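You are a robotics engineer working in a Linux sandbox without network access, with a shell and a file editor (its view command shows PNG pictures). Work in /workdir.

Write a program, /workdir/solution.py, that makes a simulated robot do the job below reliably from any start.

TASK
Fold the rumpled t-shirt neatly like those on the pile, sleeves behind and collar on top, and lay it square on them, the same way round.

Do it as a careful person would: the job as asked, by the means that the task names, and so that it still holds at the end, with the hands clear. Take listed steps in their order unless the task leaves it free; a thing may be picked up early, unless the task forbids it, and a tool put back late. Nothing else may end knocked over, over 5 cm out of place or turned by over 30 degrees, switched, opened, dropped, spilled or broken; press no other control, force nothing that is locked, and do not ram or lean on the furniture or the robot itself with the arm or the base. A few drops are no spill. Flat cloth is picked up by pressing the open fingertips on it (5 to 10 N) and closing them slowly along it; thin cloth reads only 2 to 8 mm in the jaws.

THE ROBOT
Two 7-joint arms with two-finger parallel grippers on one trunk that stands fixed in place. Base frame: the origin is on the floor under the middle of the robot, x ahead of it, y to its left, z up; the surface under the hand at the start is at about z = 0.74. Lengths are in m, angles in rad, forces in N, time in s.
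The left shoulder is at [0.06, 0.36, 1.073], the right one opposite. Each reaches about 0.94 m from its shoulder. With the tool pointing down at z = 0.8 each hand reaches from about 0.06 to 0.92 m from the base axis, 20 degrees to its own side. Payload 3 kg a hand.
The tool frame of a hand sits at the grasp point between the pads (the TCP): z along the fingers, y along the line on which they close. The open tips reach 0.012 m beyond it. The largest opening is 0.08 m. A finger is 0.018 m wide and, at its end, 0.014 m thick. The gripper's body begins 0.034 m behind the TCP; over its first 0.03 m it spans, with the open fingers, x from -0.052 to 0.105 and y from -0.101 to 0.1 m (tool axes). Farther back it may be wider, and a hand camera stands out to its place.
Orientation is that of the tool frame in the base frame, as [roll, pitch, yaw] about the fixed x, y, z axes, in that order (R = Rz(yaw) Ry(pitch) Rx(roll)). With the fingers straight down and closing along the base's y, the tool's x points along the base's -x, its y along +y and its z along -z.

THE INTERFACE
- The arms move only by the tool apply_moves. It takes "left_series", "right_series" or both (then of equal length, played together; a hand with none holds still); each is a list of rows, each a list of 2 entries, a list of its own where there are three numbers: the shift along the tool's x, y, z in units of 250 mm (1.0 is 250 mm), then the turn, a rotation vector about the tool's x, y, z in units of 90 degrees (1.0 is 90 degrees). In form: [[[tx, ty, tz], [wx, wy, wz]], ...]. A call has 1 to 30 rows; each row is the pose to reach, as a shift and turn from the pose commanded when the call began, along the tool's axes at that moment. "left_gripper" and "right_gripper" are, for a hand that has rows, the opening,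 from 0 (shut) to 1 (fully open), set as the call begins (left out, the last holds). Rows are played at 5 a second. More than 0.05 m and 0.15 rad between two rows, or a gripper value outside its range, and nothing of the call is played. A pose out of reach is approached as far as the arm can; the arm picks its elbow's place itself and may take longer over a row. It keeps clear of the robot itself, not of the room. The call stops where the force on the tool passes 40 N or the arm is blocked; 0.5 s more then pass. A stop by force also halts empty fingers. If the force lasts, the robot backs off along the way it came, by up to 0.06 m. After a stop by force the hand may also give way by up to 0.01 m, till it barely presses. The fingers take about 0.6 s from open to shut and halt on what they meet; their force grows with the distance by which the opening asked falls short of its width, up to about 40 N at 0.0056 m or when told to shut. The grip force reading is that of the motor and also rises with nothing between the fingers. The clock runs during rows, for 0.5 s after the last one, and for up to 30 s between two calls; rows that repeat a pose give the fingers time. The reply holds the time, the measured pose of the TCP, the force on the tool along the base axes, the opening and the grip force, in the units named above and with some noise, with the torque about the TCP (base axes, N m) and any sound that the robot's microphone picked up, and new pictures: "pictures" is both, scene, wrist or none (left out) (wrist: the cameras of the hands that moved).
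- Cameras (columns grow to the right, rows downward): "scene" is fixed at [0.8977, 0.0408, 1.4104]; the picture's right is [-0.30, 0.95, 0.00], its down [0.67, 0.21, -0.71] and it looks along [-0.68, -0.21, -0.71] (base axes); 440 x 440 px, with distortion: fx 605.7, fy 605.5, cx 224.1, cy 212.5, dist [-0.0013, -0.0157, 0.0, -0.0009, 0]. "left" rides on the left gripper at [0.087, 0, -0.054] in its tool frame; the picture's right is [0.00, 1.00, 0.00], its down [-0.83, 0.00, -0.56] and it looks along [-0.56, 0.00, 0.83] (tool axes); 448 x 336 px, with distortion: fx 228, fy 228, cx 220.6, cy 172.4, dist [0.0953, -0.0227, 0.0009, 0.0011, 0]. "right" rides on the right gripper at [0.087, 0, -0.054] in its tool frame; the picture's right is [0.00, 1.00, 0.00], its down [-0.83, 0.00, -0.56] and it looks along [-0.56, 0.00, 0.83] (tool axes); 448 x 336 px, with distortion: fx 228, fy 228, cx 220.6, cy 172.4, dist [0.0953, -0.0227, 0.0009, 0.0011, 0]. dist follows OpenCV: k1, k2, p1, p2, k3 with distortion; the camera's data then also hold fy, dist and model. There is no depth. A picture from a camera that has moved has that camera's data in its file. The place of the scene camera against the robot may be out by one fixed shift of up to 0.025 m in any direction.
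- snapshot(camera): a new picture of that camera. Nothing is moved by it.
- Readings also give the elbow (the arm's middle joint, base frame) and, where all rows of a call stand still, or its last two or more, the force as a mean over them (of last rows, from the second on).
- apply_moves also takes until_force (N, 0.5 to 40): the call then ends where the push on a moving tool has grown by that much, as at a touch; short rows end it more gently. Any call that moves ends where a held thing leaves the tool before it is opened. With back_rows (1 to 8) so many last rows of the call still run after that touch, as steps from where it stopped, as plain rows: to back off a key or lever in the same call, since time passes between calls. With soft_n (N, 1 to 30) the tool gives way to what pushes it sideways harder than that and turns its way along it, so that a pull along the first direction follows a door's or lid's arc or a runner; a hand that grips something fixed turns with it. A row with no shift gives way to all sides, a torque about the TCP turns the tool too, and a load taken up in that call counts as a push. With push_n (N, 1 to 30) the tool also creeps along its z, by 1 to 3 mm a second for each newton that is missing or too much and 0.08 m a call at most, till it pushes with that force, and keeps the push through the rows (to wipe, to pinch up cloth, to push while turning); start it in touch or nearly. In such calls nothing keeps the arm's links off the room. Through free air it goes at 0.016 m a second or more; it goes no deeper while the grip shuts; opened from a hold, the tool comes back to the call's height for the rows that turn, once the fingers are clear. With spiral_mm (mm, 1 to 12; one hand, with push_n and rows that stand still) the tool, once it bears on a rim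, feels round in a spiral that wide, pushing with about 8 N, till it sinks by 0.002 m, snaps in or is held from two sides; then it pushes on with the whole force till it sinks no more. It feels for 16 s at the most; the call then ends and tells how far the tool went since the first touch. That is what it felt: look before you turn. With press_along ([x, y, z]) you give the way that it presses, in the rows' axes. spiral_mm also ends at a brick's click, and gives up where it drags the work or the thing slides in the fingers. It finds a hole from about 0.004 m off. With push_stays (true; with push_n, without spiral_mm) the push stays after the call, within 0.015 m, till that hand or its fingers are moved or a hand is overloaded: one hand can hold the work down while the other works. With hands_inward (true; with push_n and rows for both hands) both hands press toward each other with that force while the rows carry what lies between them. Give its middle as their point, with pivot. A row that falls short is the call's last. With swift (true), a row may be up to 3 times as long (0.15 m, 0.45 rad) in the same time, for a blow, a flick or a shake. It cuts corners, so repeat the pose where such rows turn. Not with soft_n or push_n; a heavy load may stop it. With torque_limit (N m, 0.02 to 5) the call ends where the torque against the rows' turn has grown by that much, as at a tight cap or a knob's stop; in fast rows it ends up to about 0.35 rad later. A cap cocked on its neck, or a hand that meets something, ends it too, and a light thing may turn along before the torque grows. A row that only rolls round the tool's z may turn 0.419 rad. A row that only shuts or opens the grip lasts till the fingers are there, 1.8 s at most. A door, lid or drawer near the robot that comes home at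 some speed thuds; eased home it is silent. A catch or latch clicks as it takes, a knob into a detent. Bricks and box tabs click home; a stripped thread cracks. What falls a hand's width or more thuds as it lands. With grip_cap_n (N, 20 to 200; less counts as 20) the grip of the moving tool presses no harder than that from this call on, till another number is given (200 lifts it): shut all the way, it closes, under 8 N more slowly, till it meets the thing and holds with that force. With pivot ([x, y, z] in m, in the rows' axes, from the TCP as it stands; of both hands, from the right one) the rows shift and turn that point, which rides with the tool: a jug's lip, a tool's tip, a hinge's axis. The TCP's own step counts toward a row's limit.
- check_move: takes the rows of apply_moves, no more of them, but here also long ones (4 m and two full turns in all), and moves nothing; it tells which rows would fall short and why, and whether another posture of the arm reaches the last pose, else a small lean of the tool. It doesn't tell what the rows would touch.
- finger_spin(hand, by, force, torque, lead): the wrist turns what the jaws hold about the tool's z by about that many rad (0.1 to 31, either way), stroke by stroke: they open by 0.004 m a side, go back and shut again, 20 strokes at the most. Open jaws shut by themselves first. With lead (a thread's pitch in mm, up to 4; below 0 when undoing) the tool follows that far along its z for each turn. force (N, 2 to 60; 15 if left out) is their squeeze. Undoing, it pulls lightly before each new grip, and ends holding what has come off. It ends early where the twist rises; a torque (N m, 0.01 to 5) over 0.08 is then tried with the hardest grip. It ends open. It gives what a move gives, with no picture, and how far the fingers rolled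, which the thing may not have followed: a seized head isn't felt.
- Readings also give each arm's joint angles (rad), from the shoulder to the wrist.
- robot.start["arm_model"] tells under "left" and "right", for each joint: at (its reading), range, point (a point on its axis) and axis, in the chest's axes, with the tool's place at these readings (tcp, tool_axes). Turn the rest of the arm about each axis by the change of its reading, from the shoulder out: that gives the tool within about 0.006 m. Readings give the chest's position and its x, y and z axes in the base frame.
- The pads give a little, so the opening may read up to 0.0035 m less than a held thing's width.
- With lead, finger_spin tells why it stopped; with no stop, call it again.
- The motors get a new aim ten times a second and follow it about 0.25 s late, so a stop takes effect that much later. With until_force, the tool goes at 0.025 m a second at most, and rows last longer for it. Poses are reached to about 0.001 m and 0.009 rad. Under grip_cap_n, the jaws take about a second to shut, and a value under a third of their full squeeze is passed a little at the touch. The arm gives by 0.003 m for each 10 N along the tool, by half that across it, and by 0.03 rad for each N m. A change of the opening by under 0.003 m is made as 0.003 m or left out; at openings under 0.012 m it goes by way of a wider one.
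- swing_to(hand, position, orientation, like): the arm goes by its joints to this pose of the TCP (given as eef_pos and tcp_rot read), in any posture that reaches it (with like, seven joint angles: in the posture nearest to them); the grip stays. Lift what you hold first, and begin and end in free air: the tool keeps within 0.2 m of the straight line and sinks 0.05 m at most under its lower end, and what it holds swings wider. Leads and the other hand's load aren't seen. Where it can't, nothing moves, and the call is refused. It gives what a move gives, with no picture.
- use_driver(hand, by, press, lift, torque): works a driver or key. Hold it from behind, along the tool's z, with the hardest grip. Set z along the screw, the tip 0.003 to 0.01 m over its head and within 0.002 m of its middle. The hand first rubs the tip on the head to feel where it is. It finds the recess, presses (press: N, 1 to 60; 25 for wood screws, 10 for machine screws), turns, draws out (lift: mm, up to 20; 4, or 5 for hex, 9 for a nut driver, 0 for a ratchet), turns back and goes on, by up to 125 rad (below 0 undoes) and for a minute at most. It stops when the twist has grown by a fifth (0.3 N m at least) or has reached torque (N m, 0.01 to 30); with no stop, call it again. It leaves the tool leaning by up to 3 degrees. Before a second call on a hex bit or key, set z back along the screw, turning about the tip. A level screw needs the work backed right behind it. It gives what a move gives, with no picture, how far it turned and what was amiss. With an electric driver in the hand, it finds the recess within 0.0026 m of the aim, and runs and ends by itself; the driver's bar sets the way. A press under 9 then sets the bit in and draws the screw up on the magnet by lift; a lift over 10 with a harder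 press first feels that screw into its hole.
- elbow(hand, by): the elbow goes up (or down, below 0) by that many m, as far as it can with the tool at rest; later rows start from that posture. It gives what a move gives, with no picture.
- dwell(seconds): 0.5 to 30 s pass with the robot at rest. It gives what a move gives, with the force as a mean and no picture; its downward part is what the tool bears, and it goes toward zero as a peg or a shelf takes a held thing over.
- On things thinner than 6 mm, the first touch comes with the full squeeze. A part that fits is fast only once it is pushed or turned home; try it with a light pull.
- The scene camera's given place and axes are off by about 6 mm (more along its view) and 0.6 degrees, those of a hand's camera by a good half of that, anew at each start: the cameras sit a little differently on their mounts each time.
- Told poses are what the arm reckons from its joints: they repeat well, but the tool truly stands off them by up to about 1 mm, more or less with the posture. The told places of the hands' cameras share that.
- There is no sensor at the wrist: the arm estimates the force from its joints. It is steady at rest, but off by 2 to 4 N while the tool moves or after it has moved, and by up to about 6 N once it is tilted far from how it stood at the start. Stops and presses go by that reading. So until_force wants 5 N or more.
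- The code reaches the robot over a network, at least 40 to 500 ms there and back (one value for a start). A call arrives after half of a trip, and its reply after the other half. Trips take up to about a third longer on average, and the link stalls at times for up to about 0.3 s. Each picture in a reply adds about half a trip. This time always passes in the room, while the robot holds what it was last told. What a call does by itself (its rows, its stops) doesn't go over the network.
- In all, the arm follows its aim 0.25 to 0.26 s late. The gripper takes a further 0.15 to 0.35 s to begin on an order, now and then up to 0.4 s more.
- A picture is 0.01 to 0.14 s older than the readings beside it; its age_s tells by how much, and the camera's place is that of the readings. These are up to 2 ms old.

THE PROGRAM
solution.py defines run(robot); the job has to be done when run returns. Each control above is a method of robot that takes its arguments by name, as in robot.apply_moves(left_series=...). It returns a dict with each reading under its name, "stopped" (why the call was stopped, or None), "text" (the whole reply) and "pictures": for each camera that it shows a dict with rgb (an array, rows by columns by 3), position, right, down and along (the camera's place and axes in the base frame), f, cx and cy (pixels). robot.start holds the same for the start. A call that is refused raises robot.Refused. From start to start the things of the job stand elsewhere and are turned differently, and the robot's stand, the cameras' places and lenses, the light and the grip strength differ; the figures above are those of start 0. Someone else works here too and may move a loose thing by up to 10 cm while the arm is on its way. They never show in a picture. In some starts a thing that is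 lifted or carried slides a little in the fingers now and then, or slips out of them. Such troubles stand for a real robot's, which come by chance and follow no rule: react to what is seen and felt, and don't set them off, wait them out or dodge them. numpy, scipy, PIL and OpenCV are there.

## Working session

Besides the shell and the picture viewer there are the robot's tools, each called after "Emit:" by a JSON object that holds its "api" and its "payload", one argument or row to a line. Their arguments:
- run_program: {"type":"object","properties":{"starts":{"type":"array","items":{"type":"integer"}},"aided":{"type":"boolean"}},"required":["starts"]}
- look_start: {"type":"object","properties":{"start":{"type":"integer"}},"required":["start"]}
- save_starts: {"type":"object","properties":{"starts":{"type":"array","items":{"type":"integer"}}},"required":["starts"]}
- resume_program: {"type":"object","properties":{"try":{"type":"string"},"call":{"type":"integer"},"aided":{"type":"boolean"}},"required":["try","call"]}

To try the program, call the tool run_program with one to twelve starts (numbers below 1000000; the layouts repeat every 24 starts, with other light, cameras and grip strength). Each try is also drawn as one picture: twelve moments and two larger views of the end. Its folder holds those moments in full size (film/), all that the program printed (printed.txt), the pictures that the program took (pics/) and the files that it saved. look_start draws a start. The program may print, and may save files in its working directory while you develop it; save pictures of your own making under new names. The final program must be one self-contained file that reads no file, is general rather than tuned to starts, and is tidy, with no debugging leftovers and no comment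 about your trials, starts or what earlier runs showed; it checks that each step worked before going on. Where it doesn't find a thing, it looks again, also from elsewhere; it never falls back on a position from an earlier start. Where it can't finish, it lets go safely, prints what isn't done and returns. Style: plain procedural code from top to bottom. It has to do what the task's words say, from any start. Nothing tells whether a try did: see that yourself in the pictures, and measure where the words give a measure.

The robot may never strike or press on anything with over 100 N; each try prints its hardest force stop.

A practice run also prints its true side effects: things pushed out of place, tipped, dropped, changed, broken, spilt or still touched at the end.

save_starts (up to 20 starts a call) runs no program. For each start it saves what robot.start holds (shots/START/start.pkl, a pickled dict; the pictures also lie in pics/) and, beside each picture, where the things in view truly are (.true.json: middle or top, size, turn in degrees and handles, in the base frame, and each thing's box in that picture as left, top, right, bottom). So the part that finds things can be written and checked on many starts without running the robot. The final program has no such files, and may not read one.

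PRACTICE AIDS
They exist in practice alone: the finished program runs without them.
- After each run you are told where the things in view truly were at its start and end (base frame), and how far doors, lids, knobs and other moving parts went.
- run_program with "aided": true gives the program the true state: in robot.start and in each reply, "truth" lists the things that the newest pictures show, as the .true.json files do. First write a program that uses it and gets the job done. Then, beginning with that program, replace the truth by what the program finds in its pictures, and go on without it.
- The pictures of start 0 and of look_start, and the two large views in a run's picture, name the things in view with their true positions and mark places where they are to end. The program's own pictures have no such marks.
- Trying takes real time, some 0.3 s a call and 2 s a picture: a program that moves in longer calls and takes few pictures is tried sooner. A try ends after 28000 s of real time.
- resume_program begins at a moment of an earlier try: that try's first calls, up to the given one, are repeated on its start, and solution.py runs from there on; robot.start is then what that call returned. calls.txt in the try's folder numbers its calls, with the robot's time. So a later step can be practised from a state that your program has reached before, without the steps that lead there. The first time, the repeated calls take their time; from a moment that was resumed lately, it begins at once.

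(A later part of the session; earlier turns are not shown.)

```bash
cd /workdir; ls dev; wc -l dev/*.py; cat dev/p1_motion.py; cat dev/p2_vision.py
```

```text
build.py
e1.py
e2.py
e3.py
fit.py
lib.py
mont.py
p1_motion.py
p2_vision.py
p3_steps.py
p9_dev.py
show.py
t1.py
t2.py
t3.py
t4.py
tr.py
variants.py
x_exp.py
x_pinch.py
x_probe.py
   11 dev/build.py
   17 dev/e1.py
   23 dev/e2.py
   40 dev/e3.py
   60 dev/fit.py
  179 dev/lib.py
   14 dev/mont.py
  158 dev/p1_motion.py
  145 dev/p2_vision.py
  306 dev/p3_steps.py
   31 dev/p9_dev.py
   29 dev/show.py
   14 dev/t1.py
   15 dev/t2.py
   13 dev/t3.py
   18 dev/t4.py
    6 dev/tr.py
    1 dev/variants.py
   83 dev/x_exp.py
   44 dev/x_pinch.py
   26 dev/x_probe.py
 1233 total
import cv2
import numpy as np
from scipy.spatial.transform import Rotation as Rot

HANDS = ("left", "right")
SIDE = {"left": 1.0, "right": -1.0}
OTHER = {"left": "right", "right": "left"}
DOWN = np.diag([-1.0, 1.0, -1.0])
TIP = 0.012                    # the fingertips reach this far beyond the TCP
S = {}                         # the robot, its newest readings, and what is known of the room


class Trouble(Exception):
    """A step did not work."""


# ---------------------------------------------------------------- arms
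# A pose is [x, y, z, yaw, lean about x, lean about y] (m, degrees); all angles 0 is fingers down, camera towards the robot.

def unit(v):
    return np.asarray(v, float) / max(np.linalg.norm(v), 1e-9)


def heading(v):
    return float(np.degrees(np.arctan2(v[1], v[0])))


def along(angle):
    return np.array([np.cos(np.radians(angle)), np.sin(np.radians(angle))])


def wrap(angle):
    return (angle + 180) % 360 - 180


def pose(xy, z, yaw, lean=(0, 0)):
    return np.array([xy[0], xy[1], z, yaw, lean[0], lean[1]], float)


def axes(q):
    return (Rot.from_rotvec([q[4], q[5], 0], degrees=True) * Rot.from_euler("z", q[3], degrees=True)).as_matrix() @ DOWN


def shoulder(hand):
    return np.array([0.06, 0.36 * SIDE[hand], 1.073])


def easy_yaw(hand, xy):
    """The yaw in the middle of the last joint's range."""
    return heading(np.asarray(xy[:2]) - shoulder(hand)[:2]) - 45 * SIDE[hand]


def stretch_of(hand, q):
    """Distance from shoulder to wrist; the arm manages 0.215 to 0.719 m."""
    z = axes(q)[:, 2]
    c = q[:3] - 0.207 * z - shoulder(hand)
    return np.hypot(c @ z, np.linalg.norm(c - (c @ z) * z) - 0.088)


def reachable(hand, q, about=None):
    """The pose, leant (about the given axis, if any) no more than the arm needs to get there."""
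    out = unit(q[:2] - shoulder(hand)[:2])
    way = np.array([out[1], -out[0]])
    if about is not None:
        way = about * np.sign(about @ way + 1e-9)
    q = q.copy()
    for _ in range(70):
        gap = stretch_of(hand, q)
        if 0.235 < gap < 0.70:
            break
        q[4:] += way if gap > 0.5 else -way
    return q


def measured(hand):
    p = np.array(S["now"][hand + "_eef_pos"], float)
    R = Rot.from_euler("xyz", S["now"][hand + "_tcp_rot"]).as_matrix()
    lean = unit(np.cross([0, 0, -1], R[:, 2])) * np.degrees(np.arccos(np.clip(-R[2, 2], -1, 1)))
    yaw = heading(Rot.from_rotvec(-lean, degrees=True).apply(-R[:, 0]))
    middle = easy_yaw(hand, p)
    return pose(p, p[2], middle + wrap(yaw - middle), lean)


def at(hand):
    return S["aim"][hand].copy()


def raised(q, dz):
    return q + [0, 0, dz, 0, 0, 0]


def turn_between(a, b):
    return Rot.from_matrix(axes(a).T @ axes(b)).as_rotvec()


def play(rows, grip=None, **options):
    """Plays rows of poses, one list for each hand; False if the arms were stopped or fell short."""
    for i in range(0, len(next(iter(rows.values()))), 30):
        call = dict(options)
        for hand, path in rows.items():
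            base = at(hand)
            call[hand + "_series"] = [[(axes(base).T @ (q - base)[:3] / 0.25).tolist(),
                                       (turn_between(base, q) / (np.pi / 2)).tolist()] for q in path[i:i + 30]]
            if grip and hand in grip and i == 0:
                call[hand + "_gripper"] = float(grip[hand])
        S["now"] = S["robot"].apply_moves(**call)
        arrived = not S["now"]["stopped"]
        for hand, path in rows.items():
            want, got = path[i:i + 30][-1], measured(hand)
            miss, twist = np.linalg.norm((want - got)[:3]), np.linalg.norm(turn_between(want, got))
            S["aim"][hand] = want if miss < 0.007 and twist < 0.04 and not S["now"]["stopped"] and "push_n" not in options else got
            arrived &= miss < 0.025 and twist < 0.2
        note(rows, i, arrived, options)  #DEV
        if not arrived:
            return False
    return True


def go(goals, grip=None, step=0.045, wait=0, hold=0, **options):
    """Moves the hands in step through their way points; wait and hold are rows at rest before and after."""
    goals = {hand: np.atleast_2d(g) for hand, g in goals.items()}
    legs = max(len(g) for g in goals.values())
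    rows = {hand: [at(hand)] * (wait + 1) for hand in goals}
    for k in range(legs):
        ends = {hand: (rows[hand][-1], g[min(k, len(g) - 1)]) for hand, g in goals.items()}
        ends = {hand: (a, reachable(hand, b)) for hand, (a, b) in ends.items()}
        n = max(max(np.linalg.norm((b - a)[:3]) / step, np.linalg.norm((b - a)[3:]) / 8.2) for a, b in ends.values())
        for n in range(max(1, int(np.ceil(n))), 400):
            leg = {hand: [a] + [reachable(hand, a + (b - a) * j / n) for j in range(1, n + 1)] for hand, (a, b) in ends.items()}
            if all(np.linalg.norm(turn_between(a, b)) < 0.147 for path in leg.values() for a, b in zip(path, path[1:])):
                break
        for hand in goals:
            rows[hand] += leg[hand][1:]
    return play({hand: path[1:] + path[-1:] * hold for hand, path in rows.items()}, grip, **options)


def move(goals, **options):
    if not go(goals, **options):
        raise Trouble(S["now"]["stopped"] or "an arm fell short")


def parked(hand):
    return pose([0.36, 0.44 * SIDE[hand]], S["table"] + 0.40, -45 * SIDE[hand])


def holds(hand):
    return 0.0008 < S["now"][hand + "_width"] < 0.02


def touch_down(hand, highest):
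    """Lowers the fingertips till they meet something no higher than that."""
    for _ in range(4):
        q = at(hand)
        q[2] = S["table"] + TIP - 0.008
        go({hand: q}, step=0.005, until_force=5)
        if at(hand)[2] - TIP < highest:
            return


# ---------------------------------------------------------------- pictures
# Pictures are redrawn as maps of a level plane: up is +x, left is +y.

RES, X0, X1, Y0, Y1 = 0.002, 0.12, 1.16, -0.80, 0.90
MAP = (round((X1 - X0) / RES), round((Y1 - Y0) / RES))


def to_xy(px):
    px = np.asarray(px, float)
    return np.stack([X1 - px[..., 1] * RES, Y1 - px[..., 0] * RES], -1)


def to_px(xy):
    xy = np.asarray(xy, float)
    return np.stack([(Y1 - xy[..., 1]) / RES, (X1 - xy[..., 0]) / RES], -1)


GRID = to_xy(np.stack(np.meshgrid(np.arange(MAP[1]), np.arange(MAP[0])), -1))


def map_of(pic, z):
    d = np.dstack([GRID, np.full(MAP, z)]) - pic["position"]
    depth = np.maximum(d @ pic["along"], 1e-6)
    x, y = d @ pic["right"] / depth, d @ pic["down"] / depth
    k1, k2, p1, p2, k3 = pic["dist"]
    r2 = np.minimum(x * x + y * y, 3.0)
    gain = 1 + k1 * r2 + k2 * r2 ** 2 + k3 * r2 ** 3
    u = (x * gain + 2 * p1 * x * y + p2 * (r2 + 2 * x * x)) * pic["f"] + pic["cx"]
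    v = (y * gain + 2 * p2 * x * y + p1 * (r2 + 2 * y * y)) * pic["fy"] + pic["cy"]
    u[r2 > 2.2] = -10
    return cv2.remap(pic["rgb"], u.astype(np.float32), v.astype(np.float32), cv2.INTER_LINEAR)


def raster(outline):
    return cv2.fillPoly(np.zeros(MAP, np.uint8), [np.round(to_px(outline) * 8).astype(np.int32)], 1, shift=3) > 0


def area_of(outline):
    return cv2.contourArea(outline.astype(np.float32))


def dyed(rgb):
    """Where the picture has the shirts' colour."""
    f = cv2.GaussianBlur(rgb.astype(np.float32), (0, 0), 0.8)
    return (f[..., 1] + f[..., 2] - 2 * f[..., 0]) / (f.sum(-1) + 15) > 0.24


def outlines(mask):
    mask = cv2.morphologyEx(mask.astype(np.uint8), cv2.MORPH_OPEN, np.ones((3, 3), np.uint8))
    found = [to_xy(c[:, 0]) for c in cv2.findContours(mask, cv2.RETR_EXTERNAL, cv2.CHAIN_APPROX_NONE)[0]]
    return sorted((c for c in found if area_of(c) > 0.006), key=area_of, reverse=True)


def view_pose(xy, height, slant):
    """The pose from which a hand's camera, at that height and slanting forward so far, has xy in its middle."""
    q = pose([0, 0], 0, 0, (0, 34 - slant))
    q[:3] = np.array([xy[0] - height * np.tan(np.radians(slant)), xy[1], S["table"] + height]) - axes(q) @ [0.087, 0, -0.054]
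    return q


def picture(hand, tag=""):
    reply = S["robot"].snapshot(camera=hand)
    keep(reply, hand, tag)  #DEV
    return reply["pictures"][hand]


# ---------------------------------------------------------------- the shirt's pattern
# (u, v) are across the shirt from its middle, and down it from the tips of the collar.

HALF = np.array([[0, 0.018], [0.028, 0.014], [0.05, 0.0], [0.092, 0.022], [0.135, 0.045], [0.19, 0.078],
                 [0.242, 0.112], [0.194, 0.192], [0.157, 0.183], [0.152, 0.432], [0, 0.432]])
PATTERN = np.vstack([HALF, HALF[-2:0:-1] * [-1, 1]])
LENGTH = HALF[-1, 1]


def resample(outline, step=0.005):
    """Evenly spaced points of a closed outline, and their outward normals."""
    q = np.vstack([outline, outline[:1]])
    s = np.r_[0, np.cumsum(np.linalg.norm(np.diff(q, axis=0), axis=1))]
    t = np.arange(0, s[-1] - step / 2, step)
    p = np.column_stack([np.interp(t, s, q[:, 0]), np.interp(t, s, q[:, 1])])
    d = np.roll(p, -2, 0) - np.roll(p, 2, 0)
    n = np.column_stack([d[:, 1], -d[:, 0]]) / np.maximum(np.linalg.norm(d, axis=1, keepdims=True), 1e-9)
    return p, n * np.sign(np.sum(q[:-1, 0] * q[1:, 1] - q[1:, 0] * q[:-1, 1]))


EDGE, NORMAL = resample(PATTERN)


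def rot2(angle):
    c, s = along(angle)
    return np.array([[c, -s], [s, c]])


def place(frame, uv):
    """Pattern to base; a frame is [x, y of the collar, heading in which the collar points]; +u is then to the left."""
    return np.asarray(uv, float) @ rot2(frame[2] + 90).T + frame[:2]


def unplace(frame, xy):
    return (np.asarray(xy, float) - frame[:2]) @ rot2(frame[2] + 90)


def match(frame, edge, normal, points, normals):
    P, N = place(frame, edge), normal @ rot2(frame[2] + 90).T
    D = np.linalg.norm(P[:, None] - points[None], axis=2) + 0.05 * (N @ normals.T < 0.75)
    return P, N, points[D.argmin(1)], D.min(1)


def refine(frame, edge, normal, points, normals):
    frame = np.array(frame, float)
    for scale in (0.02, 0.015, 0.01, 0.01, 0.007, 0.007):
        P, N, Q, d = match(frame, edge, normal, points, normals)
        w = np.exp(-0.5 * (d / scale) ** 2) + 1e-9
        c = w @ P / w.sum()
        A = np.column_stack([N, N[:, 1] * (P - c)[:, 0] - N[:, 0] * (P - c)[:, 1]])
        x = np.linalg.solve((A.T * w) @ A + np.diag([0.3, 0.3, 0.003]), (A.T * w) @ np.sum((Q - P) * N, 1))
        frame[:2] = rot2(np.degrees(x[2])) @ (frame[:2] - c) + c + x[:2]
        frame[2] = wrap(frame[2] + np.degrees(x[2]))
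    return frame


def fit_pattern(outline):
    """Lays the flat pattern where it explains most of the outline."""
    points, normals = resample(outline)
    weight = np.where(EDGE[:, 1] < 0.2, 1.0, 0.6)
    cloth, middle, seeds, best = raster(outline), outline.mean(0), [], None
    for angle in range(0, 360, 6):
        R = rot2(angle + 90)
        i, j = np.nonzero(NORMAL @ R.T @ normals.T > 0.97)
        t = points[j] - (EDGE[i] - [0, 0.2]) @ R.T - middle
        votes = cv2.GaussianBlur(np.histogram2d(t[:, 0], t[:, 1], 75, [[-0.3, 0.3]] * 2, weights=weight[i])[0], (0, 0), 1.0)
        peak = (np.array(np.unravel_index(votes.argmax(), votes.shape)) + 0.5) * 0.008 - 0.3
        seeds.append((votes.max(), [*(middle + peak - R @ [0, 0.2]), angle]))
    for _, frame in sorted(seeds, reverse=True)[:16]:
        frame = refine(frame, EDGE, NORMAL, points, normals)
        off = match(frame, EDGE, NORMAL, points, normals)[3]
        flat = raster(place(frame, PATTERN))
        outside = (cloth & ~flat).sum() / cloth.sum()
        score = weight @ np.exp(-0.5 * (off / 0.008) ** 2) / weight.sum() - 0.5 * outside
        if best is None or score > best["score"]:
            best = dict(frame=frame, score=score, outside=outside, cover=(cloth & flat).sum() / flat.sum(), off=off)
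    return best
```

```bash
cd /workdir; cat dev/p3_steps.py; echo -------; cat dev/x_exp.py; echo ------; cat dev/p9_dev.py; echo -----; cat dev/build.py; echo ----; cat dev/variants.py; cat dev/show.py
```

```text
# ---------------------------------------------------------------- looking round

def pile_shape(pic, z):
    """Middle, collar heading, width and length of the pile's outline at that height, and the middle of its print."""
    mask = dyed(map_of(pic, z))
    best = max(outlines(mask), key=lambda c: (raster(c) & ~mask).sum())
    printed = GRID[cv2.erode(raster(best).astype(np.uint8), np.ones((7, 7))).astype(bool) & ~mask].mean(0)
    middle, size, angle = cv2.minAreaRect(best.astype(np.float32))
    angle += 90 * (size[1] > size[0])
    angle += 180 * (along(angle) @ (printed - middle) > 0)
    return np.array(middle), wrap(angle), min(size), max(size), printed


def survey():
    """Finds the pile, the table's height and edge, and a place to work."""
    move({"right": view_pose([0.58, -0.15], 0.56, 14), "left": parked("left")}, grip={"left": 1, "right": 1}, hold=1)
    first = picture("right", "survey")
    middle, _, _, _, seen = pile_shape(first, S["table"])
    middle += (first["position"][:2] - middle) * 0.1
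    move({"right": view_pose(middle, 0.42, 4)}, hold=1)
    second = picture("right", "pile")
    seen2 = pile_shape(second, S["table"])[4]
    a, b = [(p["position"][:2] - s) / (p["position"][2] - S["table"]) for p, s in ((first, seen), (second, seen2))]
    height = (seen2 - seen) @ (a - b) / ((a - b) @ (a - b))
    middle, angle, width, length, _ = pile_shape(second, S["table"] + height - 0.008)
    S["pile"] = dict(middle=middle, angle=angle, width=width, length=length, top=S["table"] + height)
    grey = cv2.GaussianBlur(map_of(first, S["table"]).astype(np.float32).mean(-1), (0, 0), 1.5)
    col, row = to_px(middle + [0, 0.2]).astype(int)
    strip = np.median(grey[row:, col - 40:col + 40], axis=1)
    S["near"] = X1 - (row + np.argmax(strip < 0.6 * np.median(strip[:60]))) * RES
    y = max(0.0, middle[1] + width / 2 + 0.275)
    S["bench"] = np.array([max(S["near"] + 0.03, 0.37) + LENGTH, y, 0.0])
    log("pile", S["pile"], "near", S["near"], "bench", S["bench"])  #DEV


def pile_frame():
    pile = S["pile"]
    return np.array([*(pile["middle"] + along(pile["angle"]) * pile["length"] / 2), pile["angle"]])


def pile_box(margin):
    w, l = S["pile"]["width"] / 2 + margin, S["pile"]["length"] + margin
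    return place(pile_frame(), [[-w, -margin], [w, -margin], [w, l], [-w, l]])


def look(hand, xy, tag="", also=None, height=0.56, slant=14):
    """The shirt's outline on the table, and the share of it that shows the print."""
    goals = {hand: [raised(at(hand), max(0, S["table"] + 0.12 - at(hand)[2])), view_pose(xy, height, slant)]}
    move({**goals, **(also or {})}, grip={hand: 1}, hold=1)
    pic = picture(hand, tag)
    shrink = (pic["position"][2] - S["table"]) / (pic["position"][2] - S["pile"]["top"])
    box = pile_box(0.016)
    hidden = cv2.convexHull(np.vstack([box, pic["position"][:2] + (box - pic["position"][:2]) * shrink]).astype(np.float32))[:, 0]
    mask = dyed(map_of(pic, S["table"] + 0.004)) & ~raster(hidden)
    found = outlines(mask)
    if not found:
        raise Trouble("the shirt is not in view")
    return found[0], (raster(found[0]) & ~mask).sum() / raster(found[0]).sum()


def look_free(xy, tag=""):
    hand = "left" if xy[1] > -0.05 else "right"
    other = OTHER[hand]
    return look(hand, xy, tag, {other: [raised(at(other), max(0, S["table"] + 0.12 - at(other)[2])), parked(other)]})


# ---------------------------------------------------------------- taking hold

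def body(q, margin=0.0):
    """The corners of the gripper body's underside."""
    x0, x1, y = -0.052 - margin, 0.105 + margin, 0.101 + margin
    return np.array([[x0, -y, -0.034], [x1, -y, -0.034], [x1, y, -0.034], [x0, y, -0.034]]) @ axes(q).T + q[:3]


def overlap(a, b):
    return cv2.intersectConvexConvex(a[:, :2].astype(np.float32), b[:, :2].astype(np.float32))[0] > 1e-6


def grasp_pose(hand, xy, closing, turn=0.0, avoid=None):
    """A pose with both fingertips on the table at xy that closes as nearly as can be along that heading."""
    options = []
    for off in range(-180, 180, 10):
        yaw = closing + 90 + off
        yaw = easy_yaw(hand, xy) + wrap(yaw - easy_yaw(hand, xy))
        q = reachable(hand, pose(xy, S["table"] + TIP, yaw), about=along(yaw + 90))
        lean = np.linalg.norm(q[4:])
        q[:2] -= TIP * axes(q)[:2, 2]
        strain = max(abs(yaw - easy_yaw(hand, xy)), abs(yaw + turn - easy_yaw(hand, xy)))
        cost = min(abs(off), 180 - abs(off)) + 0.8 * lean + 0.1 * strain + 10 * max(0, strain - 135)
        cost += 500 * (body(q)[:, 2].min() < S["table"] + 0.01) + 500 * overlap(body(q, 0.008), pile_box(0.0))
        cost += 500 * (avoid is not None and overlap(body(q, 0.008), body(avoid, 0.008)))
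        options.append((cost, q))
    cost, q = min(options, key=lambda o: o[0])
    if cost >= 500:
        log("no grasp pose", hand, xy, cost)  #DEV
    return q


def pinch(poses, opening=0.036, clear=0.010):
    """Presses the open fingertips on the cloth and closes them along it."""
    move({hand: [raised(q, 0.08), raised(q, clear)] for hand, q in poses.items()}, grip={hand: opening / 0.08 for hand in poses})
    play({hand: [raised(at(hand), -0.005)] * 4 for hand in poses}, push_n=7)
    play({hand: [at(hand)] * 2 for hand in poses}, {hand: 0 for hand in poses}, push_n=7)
    if any(S["now"][hand + "_grasp_force"] < 25 for hand in poses):
        play({hand: [raised(at(hand), 0.003)] * 3 for hand in poses}, {hand: 0 for hand in poses})
    shot(poses if V.get("pinches") else [], "pinch")  #DEV
    if not all(holds(hand) for hand in poses):
        raise Trouble("the fingers caught no cloth")


def let_go(hands, opening=0.5):
    move({hand: raised(at(hand), 0.10) for hand in hands}, grip={hand: opening for hand in hands}, wait=5)


def tip_of(outline, way, inset=0.015):
    """A spot just inside the outline's farthest point that way, and the heading across that tip."""
    p = outline[np.argmax(outline @ way)]
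    inward = unit(unit(outline[np.linalg.norm(outline - p, axis=1) < 0.04].mean(0) - p) - way)
    return p + inset * inward, heading(inward) + 90


# ---------------------------------------------------------------- opening the shirt out

def draw_out(hand):
    """Lifts the held shirt clear and lays it out in a line towards the hand's own side."""
    s, z = SIDE[hand], S["table"]
    x, y = max(0.5, S["near"] + 0.24), S["bench"][1]
    y = min(y, 0.1) if hand == "left" else y
    y = max(y, S["pile"]["middle"][1] + 0.42)
    yaw = -70 * s
    other = OTHER[hand]
    move({hand: [raised(at(hand), 0.15), pose([x, y - 0.08 * s], z + 0.56, yaw), pose([x, y - 0.15 * s], z + 0.50, yaw),
                 pose([x, y + 0.24 * s], z + 0.06, yaw)],
          other: [raised(at(other), max(0, z + 0.12 - at(other)[2])), parked(other)]}, grip={hand: 0})


def pair_poses(middle, z, angle, span, yaws):
    """Both hands about a middle, the left one at that heading from it."""
    poses = {}
    for hand in HANDS:
        xy = middle + SIDE[hand] * along(angle) * span / 2
        easy = easy_yaw(hand, xy)
        poses[hand] = pose(xy, z, np.clip(yaws[hand] + angle, easy - 135, easy + 135))
    return poses


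def lay(end, way, depth, widest):
    """Lifts the shirt by both hands, draws it taut and lays it down trailing, till the hands are at end."""
    left, right = at("left"), at("right")
    middle, angle, span = (left + right)[:2] / 2, heading(left - right), np.linalg.norm((left - right)[:2])
    angle = 90 + wrap(angle - 90)
    yaws = {hand: at(hand)[3] - angle for hand in HANDS}
    start, z = end - way * (depth + 0.06), S["table"] + TIP
    final = 90 + wrap(heading(way) * 2) / 2
    steps = [pair_poses(middle, z + 0.12, angle, span, yaws)]
    steps += [pair_poses(middle + (start - middle) * t, z + 0.12 + (depth - 0.08) * min(1, 1.5 * t), angle + (final - angle) * t, span, yaws)
              for t in (1 / 3, 2 / 3, 1)]
    move({hand: [p[hand] for p in steps] for hand in HANDS}, grip={hand: 0 for hand in HANDS})
    if widest > span:
        go(pair_poses(start, z + depth + 0.04, final, widest, yaws), step=0.005, until_force=5)
        span = np.linalg.norm((at("left") - at("right"))[:2]) - 0.008
    log("span", span)  #DEV
    steps = [pair_poses(end - way * back, z + up, final, span, yaws) for back, up in ((depth + 0.02, depth), (0.06, 0.05), (0, 0.02))]
    move({hand: [p[hand] for p in steps] for hand in HANDS})
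    let_go(HANDS)


def untangle(outline):
    """Takes the shirt by its farthest tip, over and over, till the hands have two far corners; lays it out by them."""
    hand = "left"
    xy, closing = tip_of(outline, unit([0.3, 1]), 0.02)
    pinch({hand: grasp_pose(hand, xy, closing)}, 0.045, 0.03)
    for count in range(5):
        draw_out(hand)
        held, other = at(hand)[:2], OTHER[hand]
        outline, _ = look(other, held - [0, 0.39 * SIDE[hand]], "line")
        far = outline[np.argmax(np.linalg.norm(outline - held, axis=1))]
        xy, closing = tip_of(outline, unit(far - held))
        log("length", np.linalg.norm(far - held))  #DEV
        pinch({other: grasp_pose(other, xy, closing, avoid=at(hand))}, 0.045, 0.02)
        if np.linalg.norm(far - held) > 0.42:
            break
        let_go([hand])
        hand = other
    lay(np.array([max(0.42, S["near"] + 0.06), max(S["bench"][1], S["pile"]["middle"][1] + 0.44)]), along(180), 0.32, 0.56)


def pinch_pair(spots, turn_to=90, opening=0.04, clear=0.014):
    """spots: (xy, closing heading) for the left hand and for the right."""
    turn = wrap(turn_to - heading(spots[0][0] - spots[1][0]))
    left = grasp_pose("left", *spots[0], turn=turn)
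    pinch({"left": left, "right": grasp_pose("right", *spots[1], turn=turn, avoid=left)}, opening, clear)


def open_by_apex(outline):
    """A shirt folded across corner to corner opens when held by its apex and one end."""
    ends = [tip_of(outline, unit([-0.3, s])) for s in (1, -1)]
    apex = tip_of(outline, along(heading(ends[0][0] - ends[1][0]) - 90))
    end = max(ends, key=lambda e: np.linalg.norm(e[0] - apex[0]))
    pinch_pair(sorted([end, apex], key=lambda spot: -spot[0][1]))
    lay(place(S["bench"], [0, 0.10]), along(S["bench"][2]), 0.38, 0.52)


def lay_by_shoulders(outline, fit, face_up):
    u = V["u"]
    v = np.interp(u, *HALF[2:7].T)
    spots = []
    for s in (1, -1):
        edge = outline[np.argmin(np.linalg.norm(outline - place(fit["frame"], [s * u, v]), axis=1))]
        inward = along(fit["frame"][2] + 180 - s * 28)
        spots.append((edge + V["inset"] * inward, heading(inward) + V["close"]))
    spots = sorted(spots, key=lambda spot: -spot[0][1])
    pinch_pair(spots, opening=V["open"])
    lay(place(S["bench"], [0, v + 0.01]), along(S["bench"][2]), 0.42, 2 * u)


# ---------------------------------------------------------------- folding

def fold_over(poses, targets, rise, land):
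    """Carries each pinch in an arc from where it is to its target."""
    route = {}
    for hand, target in targets.items():
        q = at(hand)
        reach = np.linalg.norm(target - q[:2])
        route[hand] = []
        for t in np.linspace(0, np.pi, 7)[1:]:
            share = (1 - np.cos(t)) / 2
            route[hand].append(pose(q[:2] + (target - q[:2]) * share, q[2] + rise * reach * np.sin(t) + land * share, q[3]))
    move(route, grip={hand: 0 for hand in targets}, step=0.03)
    shot(poses, "over")  #DEV
    let_go(list(targets), 0.4)


def fold_side(frame, s):
    line = S["pile"]["width"] / 2 - 0.004
    opening = V["open"]
    cuff, hem = np.array([0.232, 0.117]), np.array([0.164 - V["inset"], 0.425])
    far = "left" if s > 0 or frame[1] > 0.06 else "right"
    near = OTHER[far]
    poses = {far: grasp_pose(far, place(frame, cuff * [s, 1]), frame[2] + 90 + V["close"])}
    poses[near] = grasp_pose(near, place(frame, hem * [s, 1]), frame[2] + 90 + V["close"], avoid=poses[far])
    pinch(poses, opening)
    targets = {hand: place(frame, [s * (2 * line - uv[0] + opening / 2), uv[1]]) for hand, uv in ((far, cuff), (near, hem))}
    fold_over(poses, targets, 0.35, 0.012)


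def fold_half(frame):
    opening = V["open"]
    u, v = 0.068, LENGTH - V["inset"]
    poses = {hand: grasp_pose(hand, place(frame, [SIDE[hand] * u, v]), frame[2]) for hand in HANDS}
    pinch(poses, opening)
    line = S["pile"]["length"] - 0.006
    fold_over(poses, {hand: place(frame, [SIDE[hand] * u, 2 * line - v + opening / 2]) for hand in HANDS}, 0.35, 0.02)


def carry_to_pile(frame, outline):
    uv = unplace(frame, outline)
    u = (uv[:, 0].min() + uv[:, 0].max()) / 2
    v = uv[abs(uv[:, 0] - u) < 0.02, 1].max()
    turn = wrap(S["pile"]["angle"] - frame[2]) - 180 * V["spin"]
    q = grasp_pose("right", place(frame, [u, v - V["inset"]]), frame[2], turn=turn)
    pinch({"right": q}, V["open"] + 0.01, 0.02)
    up = raised(at("right"), 0.30)
    up[:2] += along(frame[2]) * 0.15
    move({"right": [up], "left": parked("left")}, grip={"right": 0}, step=0.03)
    picture("right", "hang"); picture("scene", "hang")  #DEV
    top, pf, yaw = S["pile"]["top"] + TIP, pile_frame(), q[3] + turn
    L = S["pile"]["length"]
    move({"right": [pose(place(pf, [0, -0.03]), top + 0.26, yaw)]}, hold=2)
    picture("scene", "hang2")  #DEV
    move({"right": [pose(place(pf, [0, 0.0]), top + L - 0.02, yaw), pose(place(pf, [0, L - 0.05]), top + 0.04, yaw),
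                    pose(place(pf, [0, L - 0.015]), top + 0.012, yaw)]}, step=0.025)
    picture("right", "down")  #DEV
    let_go(["right"])
    move({"right": view_pose(S["pile"]["middle"], 0.42, 4)}, grip={"right": 1}, hold=1)
    picture("right", "end")


def run(robot):
    S.update(robot=robot, now=robot.start, table=0.74)
    S["aim"] = {hand: measured(hand) for hand in HANDS}
    dev_begin(robot)  #DEV
    survey()
    centre = place(S["bench"], [0, 0.22])
    outline, _ = look("right", S["pile"]["middle"] + [0.06, 0.3], "heap")
    untangle(outline)
    for count in range(4):
        outline, printed = look_free(centre, "laid")
        fit = fit_pattern(outline)
        log("fit", {k: np.round(fit[k], 3) for k in ("frame", "score", "outside", "cover")}, "print", printed)  #DEV
        if fit["score"] > 0.75 and fit["cover"] > 0.93 and count > 1 - (fit["score"] > 0.85):
            break
        if fit["score"] > 0.42 or count > 0:
            lay_by_shoulders(outline, fit, printed > 0.02)
        else:
            open_by_apex(outline)
    else:
        return
    frame = fit["frame"]
    for s in (-1, 1):
        fold_side(frame, s)
        outline, _ = look_free(centre, "side")
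    fold_half(frame)
    outline, _ = look_free(centre + [0.05, 0], "half")
    carry_to_pile(frame, outline)
-------

def leaning(hand, xy, yaw, lean):
    q = pose(xy, S["table"] + TIP, easy_yaw(hand, xy) + wrap(yaw - easy_yaw(hand, xy)), lean)
    q = reachable(hand, q, about=along(yaw + 90))
    q[:2] -= TIP * axes(q)[:2, 2]
    return q

def tuck(frame, outline, s, drag):
    line = 0.092
    uv = unplace(frame, outline); on = uv[abs(uv[:, 0] - s * line) < 0.01, 1]
    far = "left" if s < 0 else "right"; near = OTHER[far]
    v = {far: on.min() + 0.022, near: on.max() - 0.02}
    poses = {far: leaning(far, place(frame, [s * line, v[far]]), frame[2] + 180, (0, 0)), near: leaning(near, place(frame, [s * line, v[near]]), frame[2], (0, 0))}
    log("poses", poses)
    move({h: raised(poses[h], 0.25) for h in HANDS})
    pinch(poses)
    start = {h: at(h) for h in HANDS}
    out, pull = place(frame, [s, 0]) - frame[:2], {far: along(frame[2]) * 0.004, near: -along(frame[2]) * 0.004}
    def stage(shift, h):
        return {hand: start[hand] + [*(out * shift + pull[hand]), h, 0, 0, 0] for hand in HANDS}
    def through(*stages, **kw):
        move({hand: [stage(*x)[hand] for x in stages] for hand in HANDS}, step=0.025, **kw)
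    through((-0.03, 0.06), (-0.09, 0.125), (-0.15, 0.155), grip={h: 0 for h in HANDS}, hold=1)
    through((-0.10, 0.115), (-0.05 + drag / 2, 0.06), (drag - 0.024, 0.025), (drag - 0.012, 0.008))
    let_go(HANDS, 0.4)

def run(robot):
    S.update(robot=robot, now=robot.start, table=0.74)
    S["aim"] = {hand: measured(hand) for hand in HANDS}
    dev_begin(robot)
    S["pile"] = dict(middle=np.array([0.487, -0.342]), angle=0.0, width=0.189, length=0.229, top=0.803); S["near"] = 0.265
    S["bench"] = np.array([0.805, 0.02, 0.0])
    try:
        centre = place(S["bench"], [0, 0.22])
        outline, _ = look_free(centre, "laid")
        fit = fit_pattern(outline); log("fit", {k: np.round(fit[k], 3) for k in ("frame", "score", "outside", "cover")})
        frame = fit["frame"]
        tuck(frame, outline, -1, 0.06)
        outline, _ = look_free(centre, "side")
        uv = unplace(frame, outline)
        edge = [uv[abs(uv[:, 1] - v) < 0.01, 0].min() for v in np.arange(0.08, 0.4, 0.04)]; log("edge", np.round(edge, 3))
        frame[:2] = place(frame, [np.median(edge) + 0.092, 0])
        tuck(frame, outline, 1, 0.0)
        outline, _ = look_free(centre, "side")
        uv = unplace(frame, outline)
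        log("strip", uv.min(0), uv.max(0))
        v = uv[:, 1].min() + 0.225
        on = uv[abs(uv[:, 1] - v) < 0.01, 0]
        spots = {"left": [on.max() - 0.02, v], "right": [on.min() + 0.02, v]}
        pinch({hand: leaning(hand, place(frame, spots[hand]), frame[2] - 90 * SIDE[hand], (-8 * SIDE[hand], 0)) for hand in HANDS}, 0.04, 0.012)
        start = {h: at(h) for h in HANDS}
        mid = (start["left"] + start["right"]) / 2
        def through(*stages, lean=0, **kw):
            move({hand: [start[hand] + [*(np.array(x) - mid[:3]), 0, -lean * (hand == "left"), 0] for x in stages] for hand in HANDS}, step=0.025, **kw)
        through(mid[:3] + [0.10, 0, 0.13], mid[:3] + [0.16, 0, 0.24], mid[:3] + [0.12, 0, 0.32], grip={h: 0 for h in HANDS})
        top, pf, L = S["pile"]["top"] + TIP, pile_frame(), 0.229
        P = lambda v, h: [*place(pf, [0, v]), top + h]
        through(P(0.01, 0.25), hold=3, lean=18)
        shot(["right"], "hang")
        through(P(0.01, 0.205), P(0.11, 0.10), lean=18)
        shot(["right"], "down")
        through(P(0.195, 0.03), P(0.212, 0.012), lean=18)
        shot(["right"], "down")
        let_go(HANDS, 0.45)
        move({"left": parked("left")})
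        def check():
            move({"right": [raised(at("right"), 0.05), view_pose(S["pile"]["middle"], 0.36, 4)]}, grip={"right": 1}, hold=1)
            picture("right", "end")
        check()
        q = pose(place(pf, [0, 0.05]), top + 0.025, 0)
        move({"right": [raised(q, 0.05), q]}, grip={"right": 1})
        play({"right": [raised(at("right"), -0.005)] * 6}, push_n=4)
        q = at("right")
        play({"right": [q + [0.005 * k, 0, 0, 0, 0, 0] for k in range(1, 7)]}, push_n=4)
        check()
        q = pose(place(pf, [-0.06, 0.10]), top + 0.025, 90)
        move({"right": [raised(q, 0.05), q]}, grip={"right": 1})
        play({"right": [raised(at("right"), -0.005)] * 6}, push_n=4)
        q = at("right")
        play({"right": [q + [0, -0.004 * k, 0, 0, 0, 0] for k in range(1, 7)]}, push_n=4)
        check()
    except Exception:
        import traceback; log(traceback.format_exc())
------


import time, pickle
V = {}
def log(*a):
    with open("log.txt", "a") as f: print(*a, file=f)
def dev_begin(robot):
    S["t0"] = time.time(); S["n"] = 0; S["calls"] = 0
    k = int(abs(robot.start["left_eef_pos"][0]) * 1e4)
    key = START_KEYS.get(tuple(np.round(robot.start["left_eef_pos"], 2)), k)
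    V.update(VARIANTS[key % len(VARIANTS)]); log("variant", V)
def note(rows, i, arrived, options):
    import inspect
    S["calls"] += 1
    r = S["now"]; who = [f.function for f in inspect.stack()[2:6] if f.function not in ("go", "move", "<module>", "run")][:2]
    s = f"#{S['calls']} {'<'.join(who)} t={r['clock']:.1f}/{time.time()-S['t0']:.0f}"
    for h in rows:
        s += f" | {h[0]} {np.round(measured(h)[:3],3).tolist()} {np.round(measured(h)[3:]).astype(int).tolist()} F{r[h+'_ft_force']} w={r[h+'_width']} g={r[h+'_grasp_force']}"
    if not arrived and "until_force" not in options:
        s += f" SHORT {r['stopped']} want " + str({h: np.round(p[i:i+30][-1], 3).tolist() for h, p in rows.items()}) + " :: " + r["text"].split("chest axes")[-1].split("\n", 1)[-1][:400]
    elif "until_force" in options: s += " touched" if r["stopped"] else " free"
    log(s)
def keep(reply, cam, tag):
    S["n"] += 1; S["calls"] += 1
    name = f"{S['n']:02d}_{tag}_{cam[0]}"
    pic = reply["pictures"][cam]
    pickle.dump({"pic": pic, "truth": reply.get("truth"), "S": {k: v for k, v in S.items() if k not in ("robot", "now")}}, open(name + ".pkl", "wb"))
    log(f"#{S['calls']} pic", name)
def shot(hands, tag):
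    if V.get("shots"):
        for h in hands: picture(h, tag)
-----
import sys, pickle, numpy as np, glob
starts=[int(s) for s in sys.argv[1].split(',')] if len(sys.argv)>1 and sys.argv[1] else []
keys={}
for i,s in enumerate(starts):
    try: keys[tuple(float(x) for x in np.round(pickle.load(open(f'/workdir/shots/{s}/start.pkl','rb'))['left_eef_pos'],2))]=i
    except FileNotFoundError: pass
src=''.join(open(f).read() for f in sorted(glob.glob('/workdir/dev/p[0-9]_*.py')))
src+=f"\nSTART_KEYS = {keys!r}\n"+open('/workdir/dev/variants.py').read()
for x in sys.argv[2:]: src+=open(f'/workdir/dev/{x}.py').read()
open('/workdir/solution.py','w').write(src)
compile(src,'solution.py','exec')
----
VARIANTS = [dict(shots=1)]
import sys, glob, re
exec(''.join(open(f'/workdir/dev/{f}').read() for f in ('p1_motion.py','p2_vision.py')))
import pickle
sys.path.insert(0,'/workdir/dev'); from mont import mont
def tile(f, size=(0.56,0.64), px=200, z=None, marks=False):
    d=pickle.load(open(f,'rb')); pic=d['pic']; st=d['S']; name=f.split('/')[-1][:-4]
    if re.search('pinch|over|hang|down|raw',name): 
        im=cv2.resize(pic['rgb'],(int(px*size[1]/size[0]),px),interpolation=cv2.INTER_AREA)
    else:
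        onpile=re.search('end|pile',name)
        top=map_of(pic, z or (0.81 if onpile else 0.744))
        c=st['pile']['middle'] if onpile and 'pile' in st else place(st['bench'],[0,0.22]) if 'bench' in st else np.array([0.55,-0.3])
        u=to_px(c).astype(int)+200; top=np.pad(top,((200,200),(200,200),(0,0))); a,b=int(size[0]/RES/2),int(size[1]/RES/2)
        im=cv2.resize(top[u[1]-a:u[1]+a,u[0]-b:u[0]+b],(int(px*size[1]/size[0]),px),interpolation=cv2.INTER_AREA if px<2*a else cv2.INTER_CUBIC)
    im=np.clip(im*(200/max(np.percentile(im,80),60)),0,255).astype(np.uint8)[:,:,::-1].copy()
    cv2.putText(im,f.split('start')[-1].split('/')[0]+' '+name,(2,12),0,0.42,(0,0,255),1)
    return im
if __name__=='__main__':
    run,pat,cols,px=sys.argv[1],sys.argv[2],int(sys.argv[3]),int(sys.argv[4])
    size=tuple(map(float,sys.argv[6].split(','))) if len(sys.argv)>6 else (0.56,0.64)
    dirs=[glob.glob(f'/workdir/runs/{run}_start{s}')[0] for s in sys.argv[5].split(',')] if len(sys.argv)>5 and sys.argv[5] else sorted(glob.glob(f'/workdir/runs/{run}_*'),key=lambda d:int(re.findall(r'\d+',d.split('start')[-1])[0]))
    ims=[]
    for d in dirs:
        fs=[f for f in sorted(glob.glob(d+'/*.pkl')) if re.search(pat,f.split('/')[-1])]
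        row=[tile(f,size,px) for f in fs]
        if cols>0:
            while len(row)%cols: row.append(np.zeros_like(row[0]))
        ims+=row
    mont(ims,'/workdir/tmp/m.png',abs(cols),px)
```

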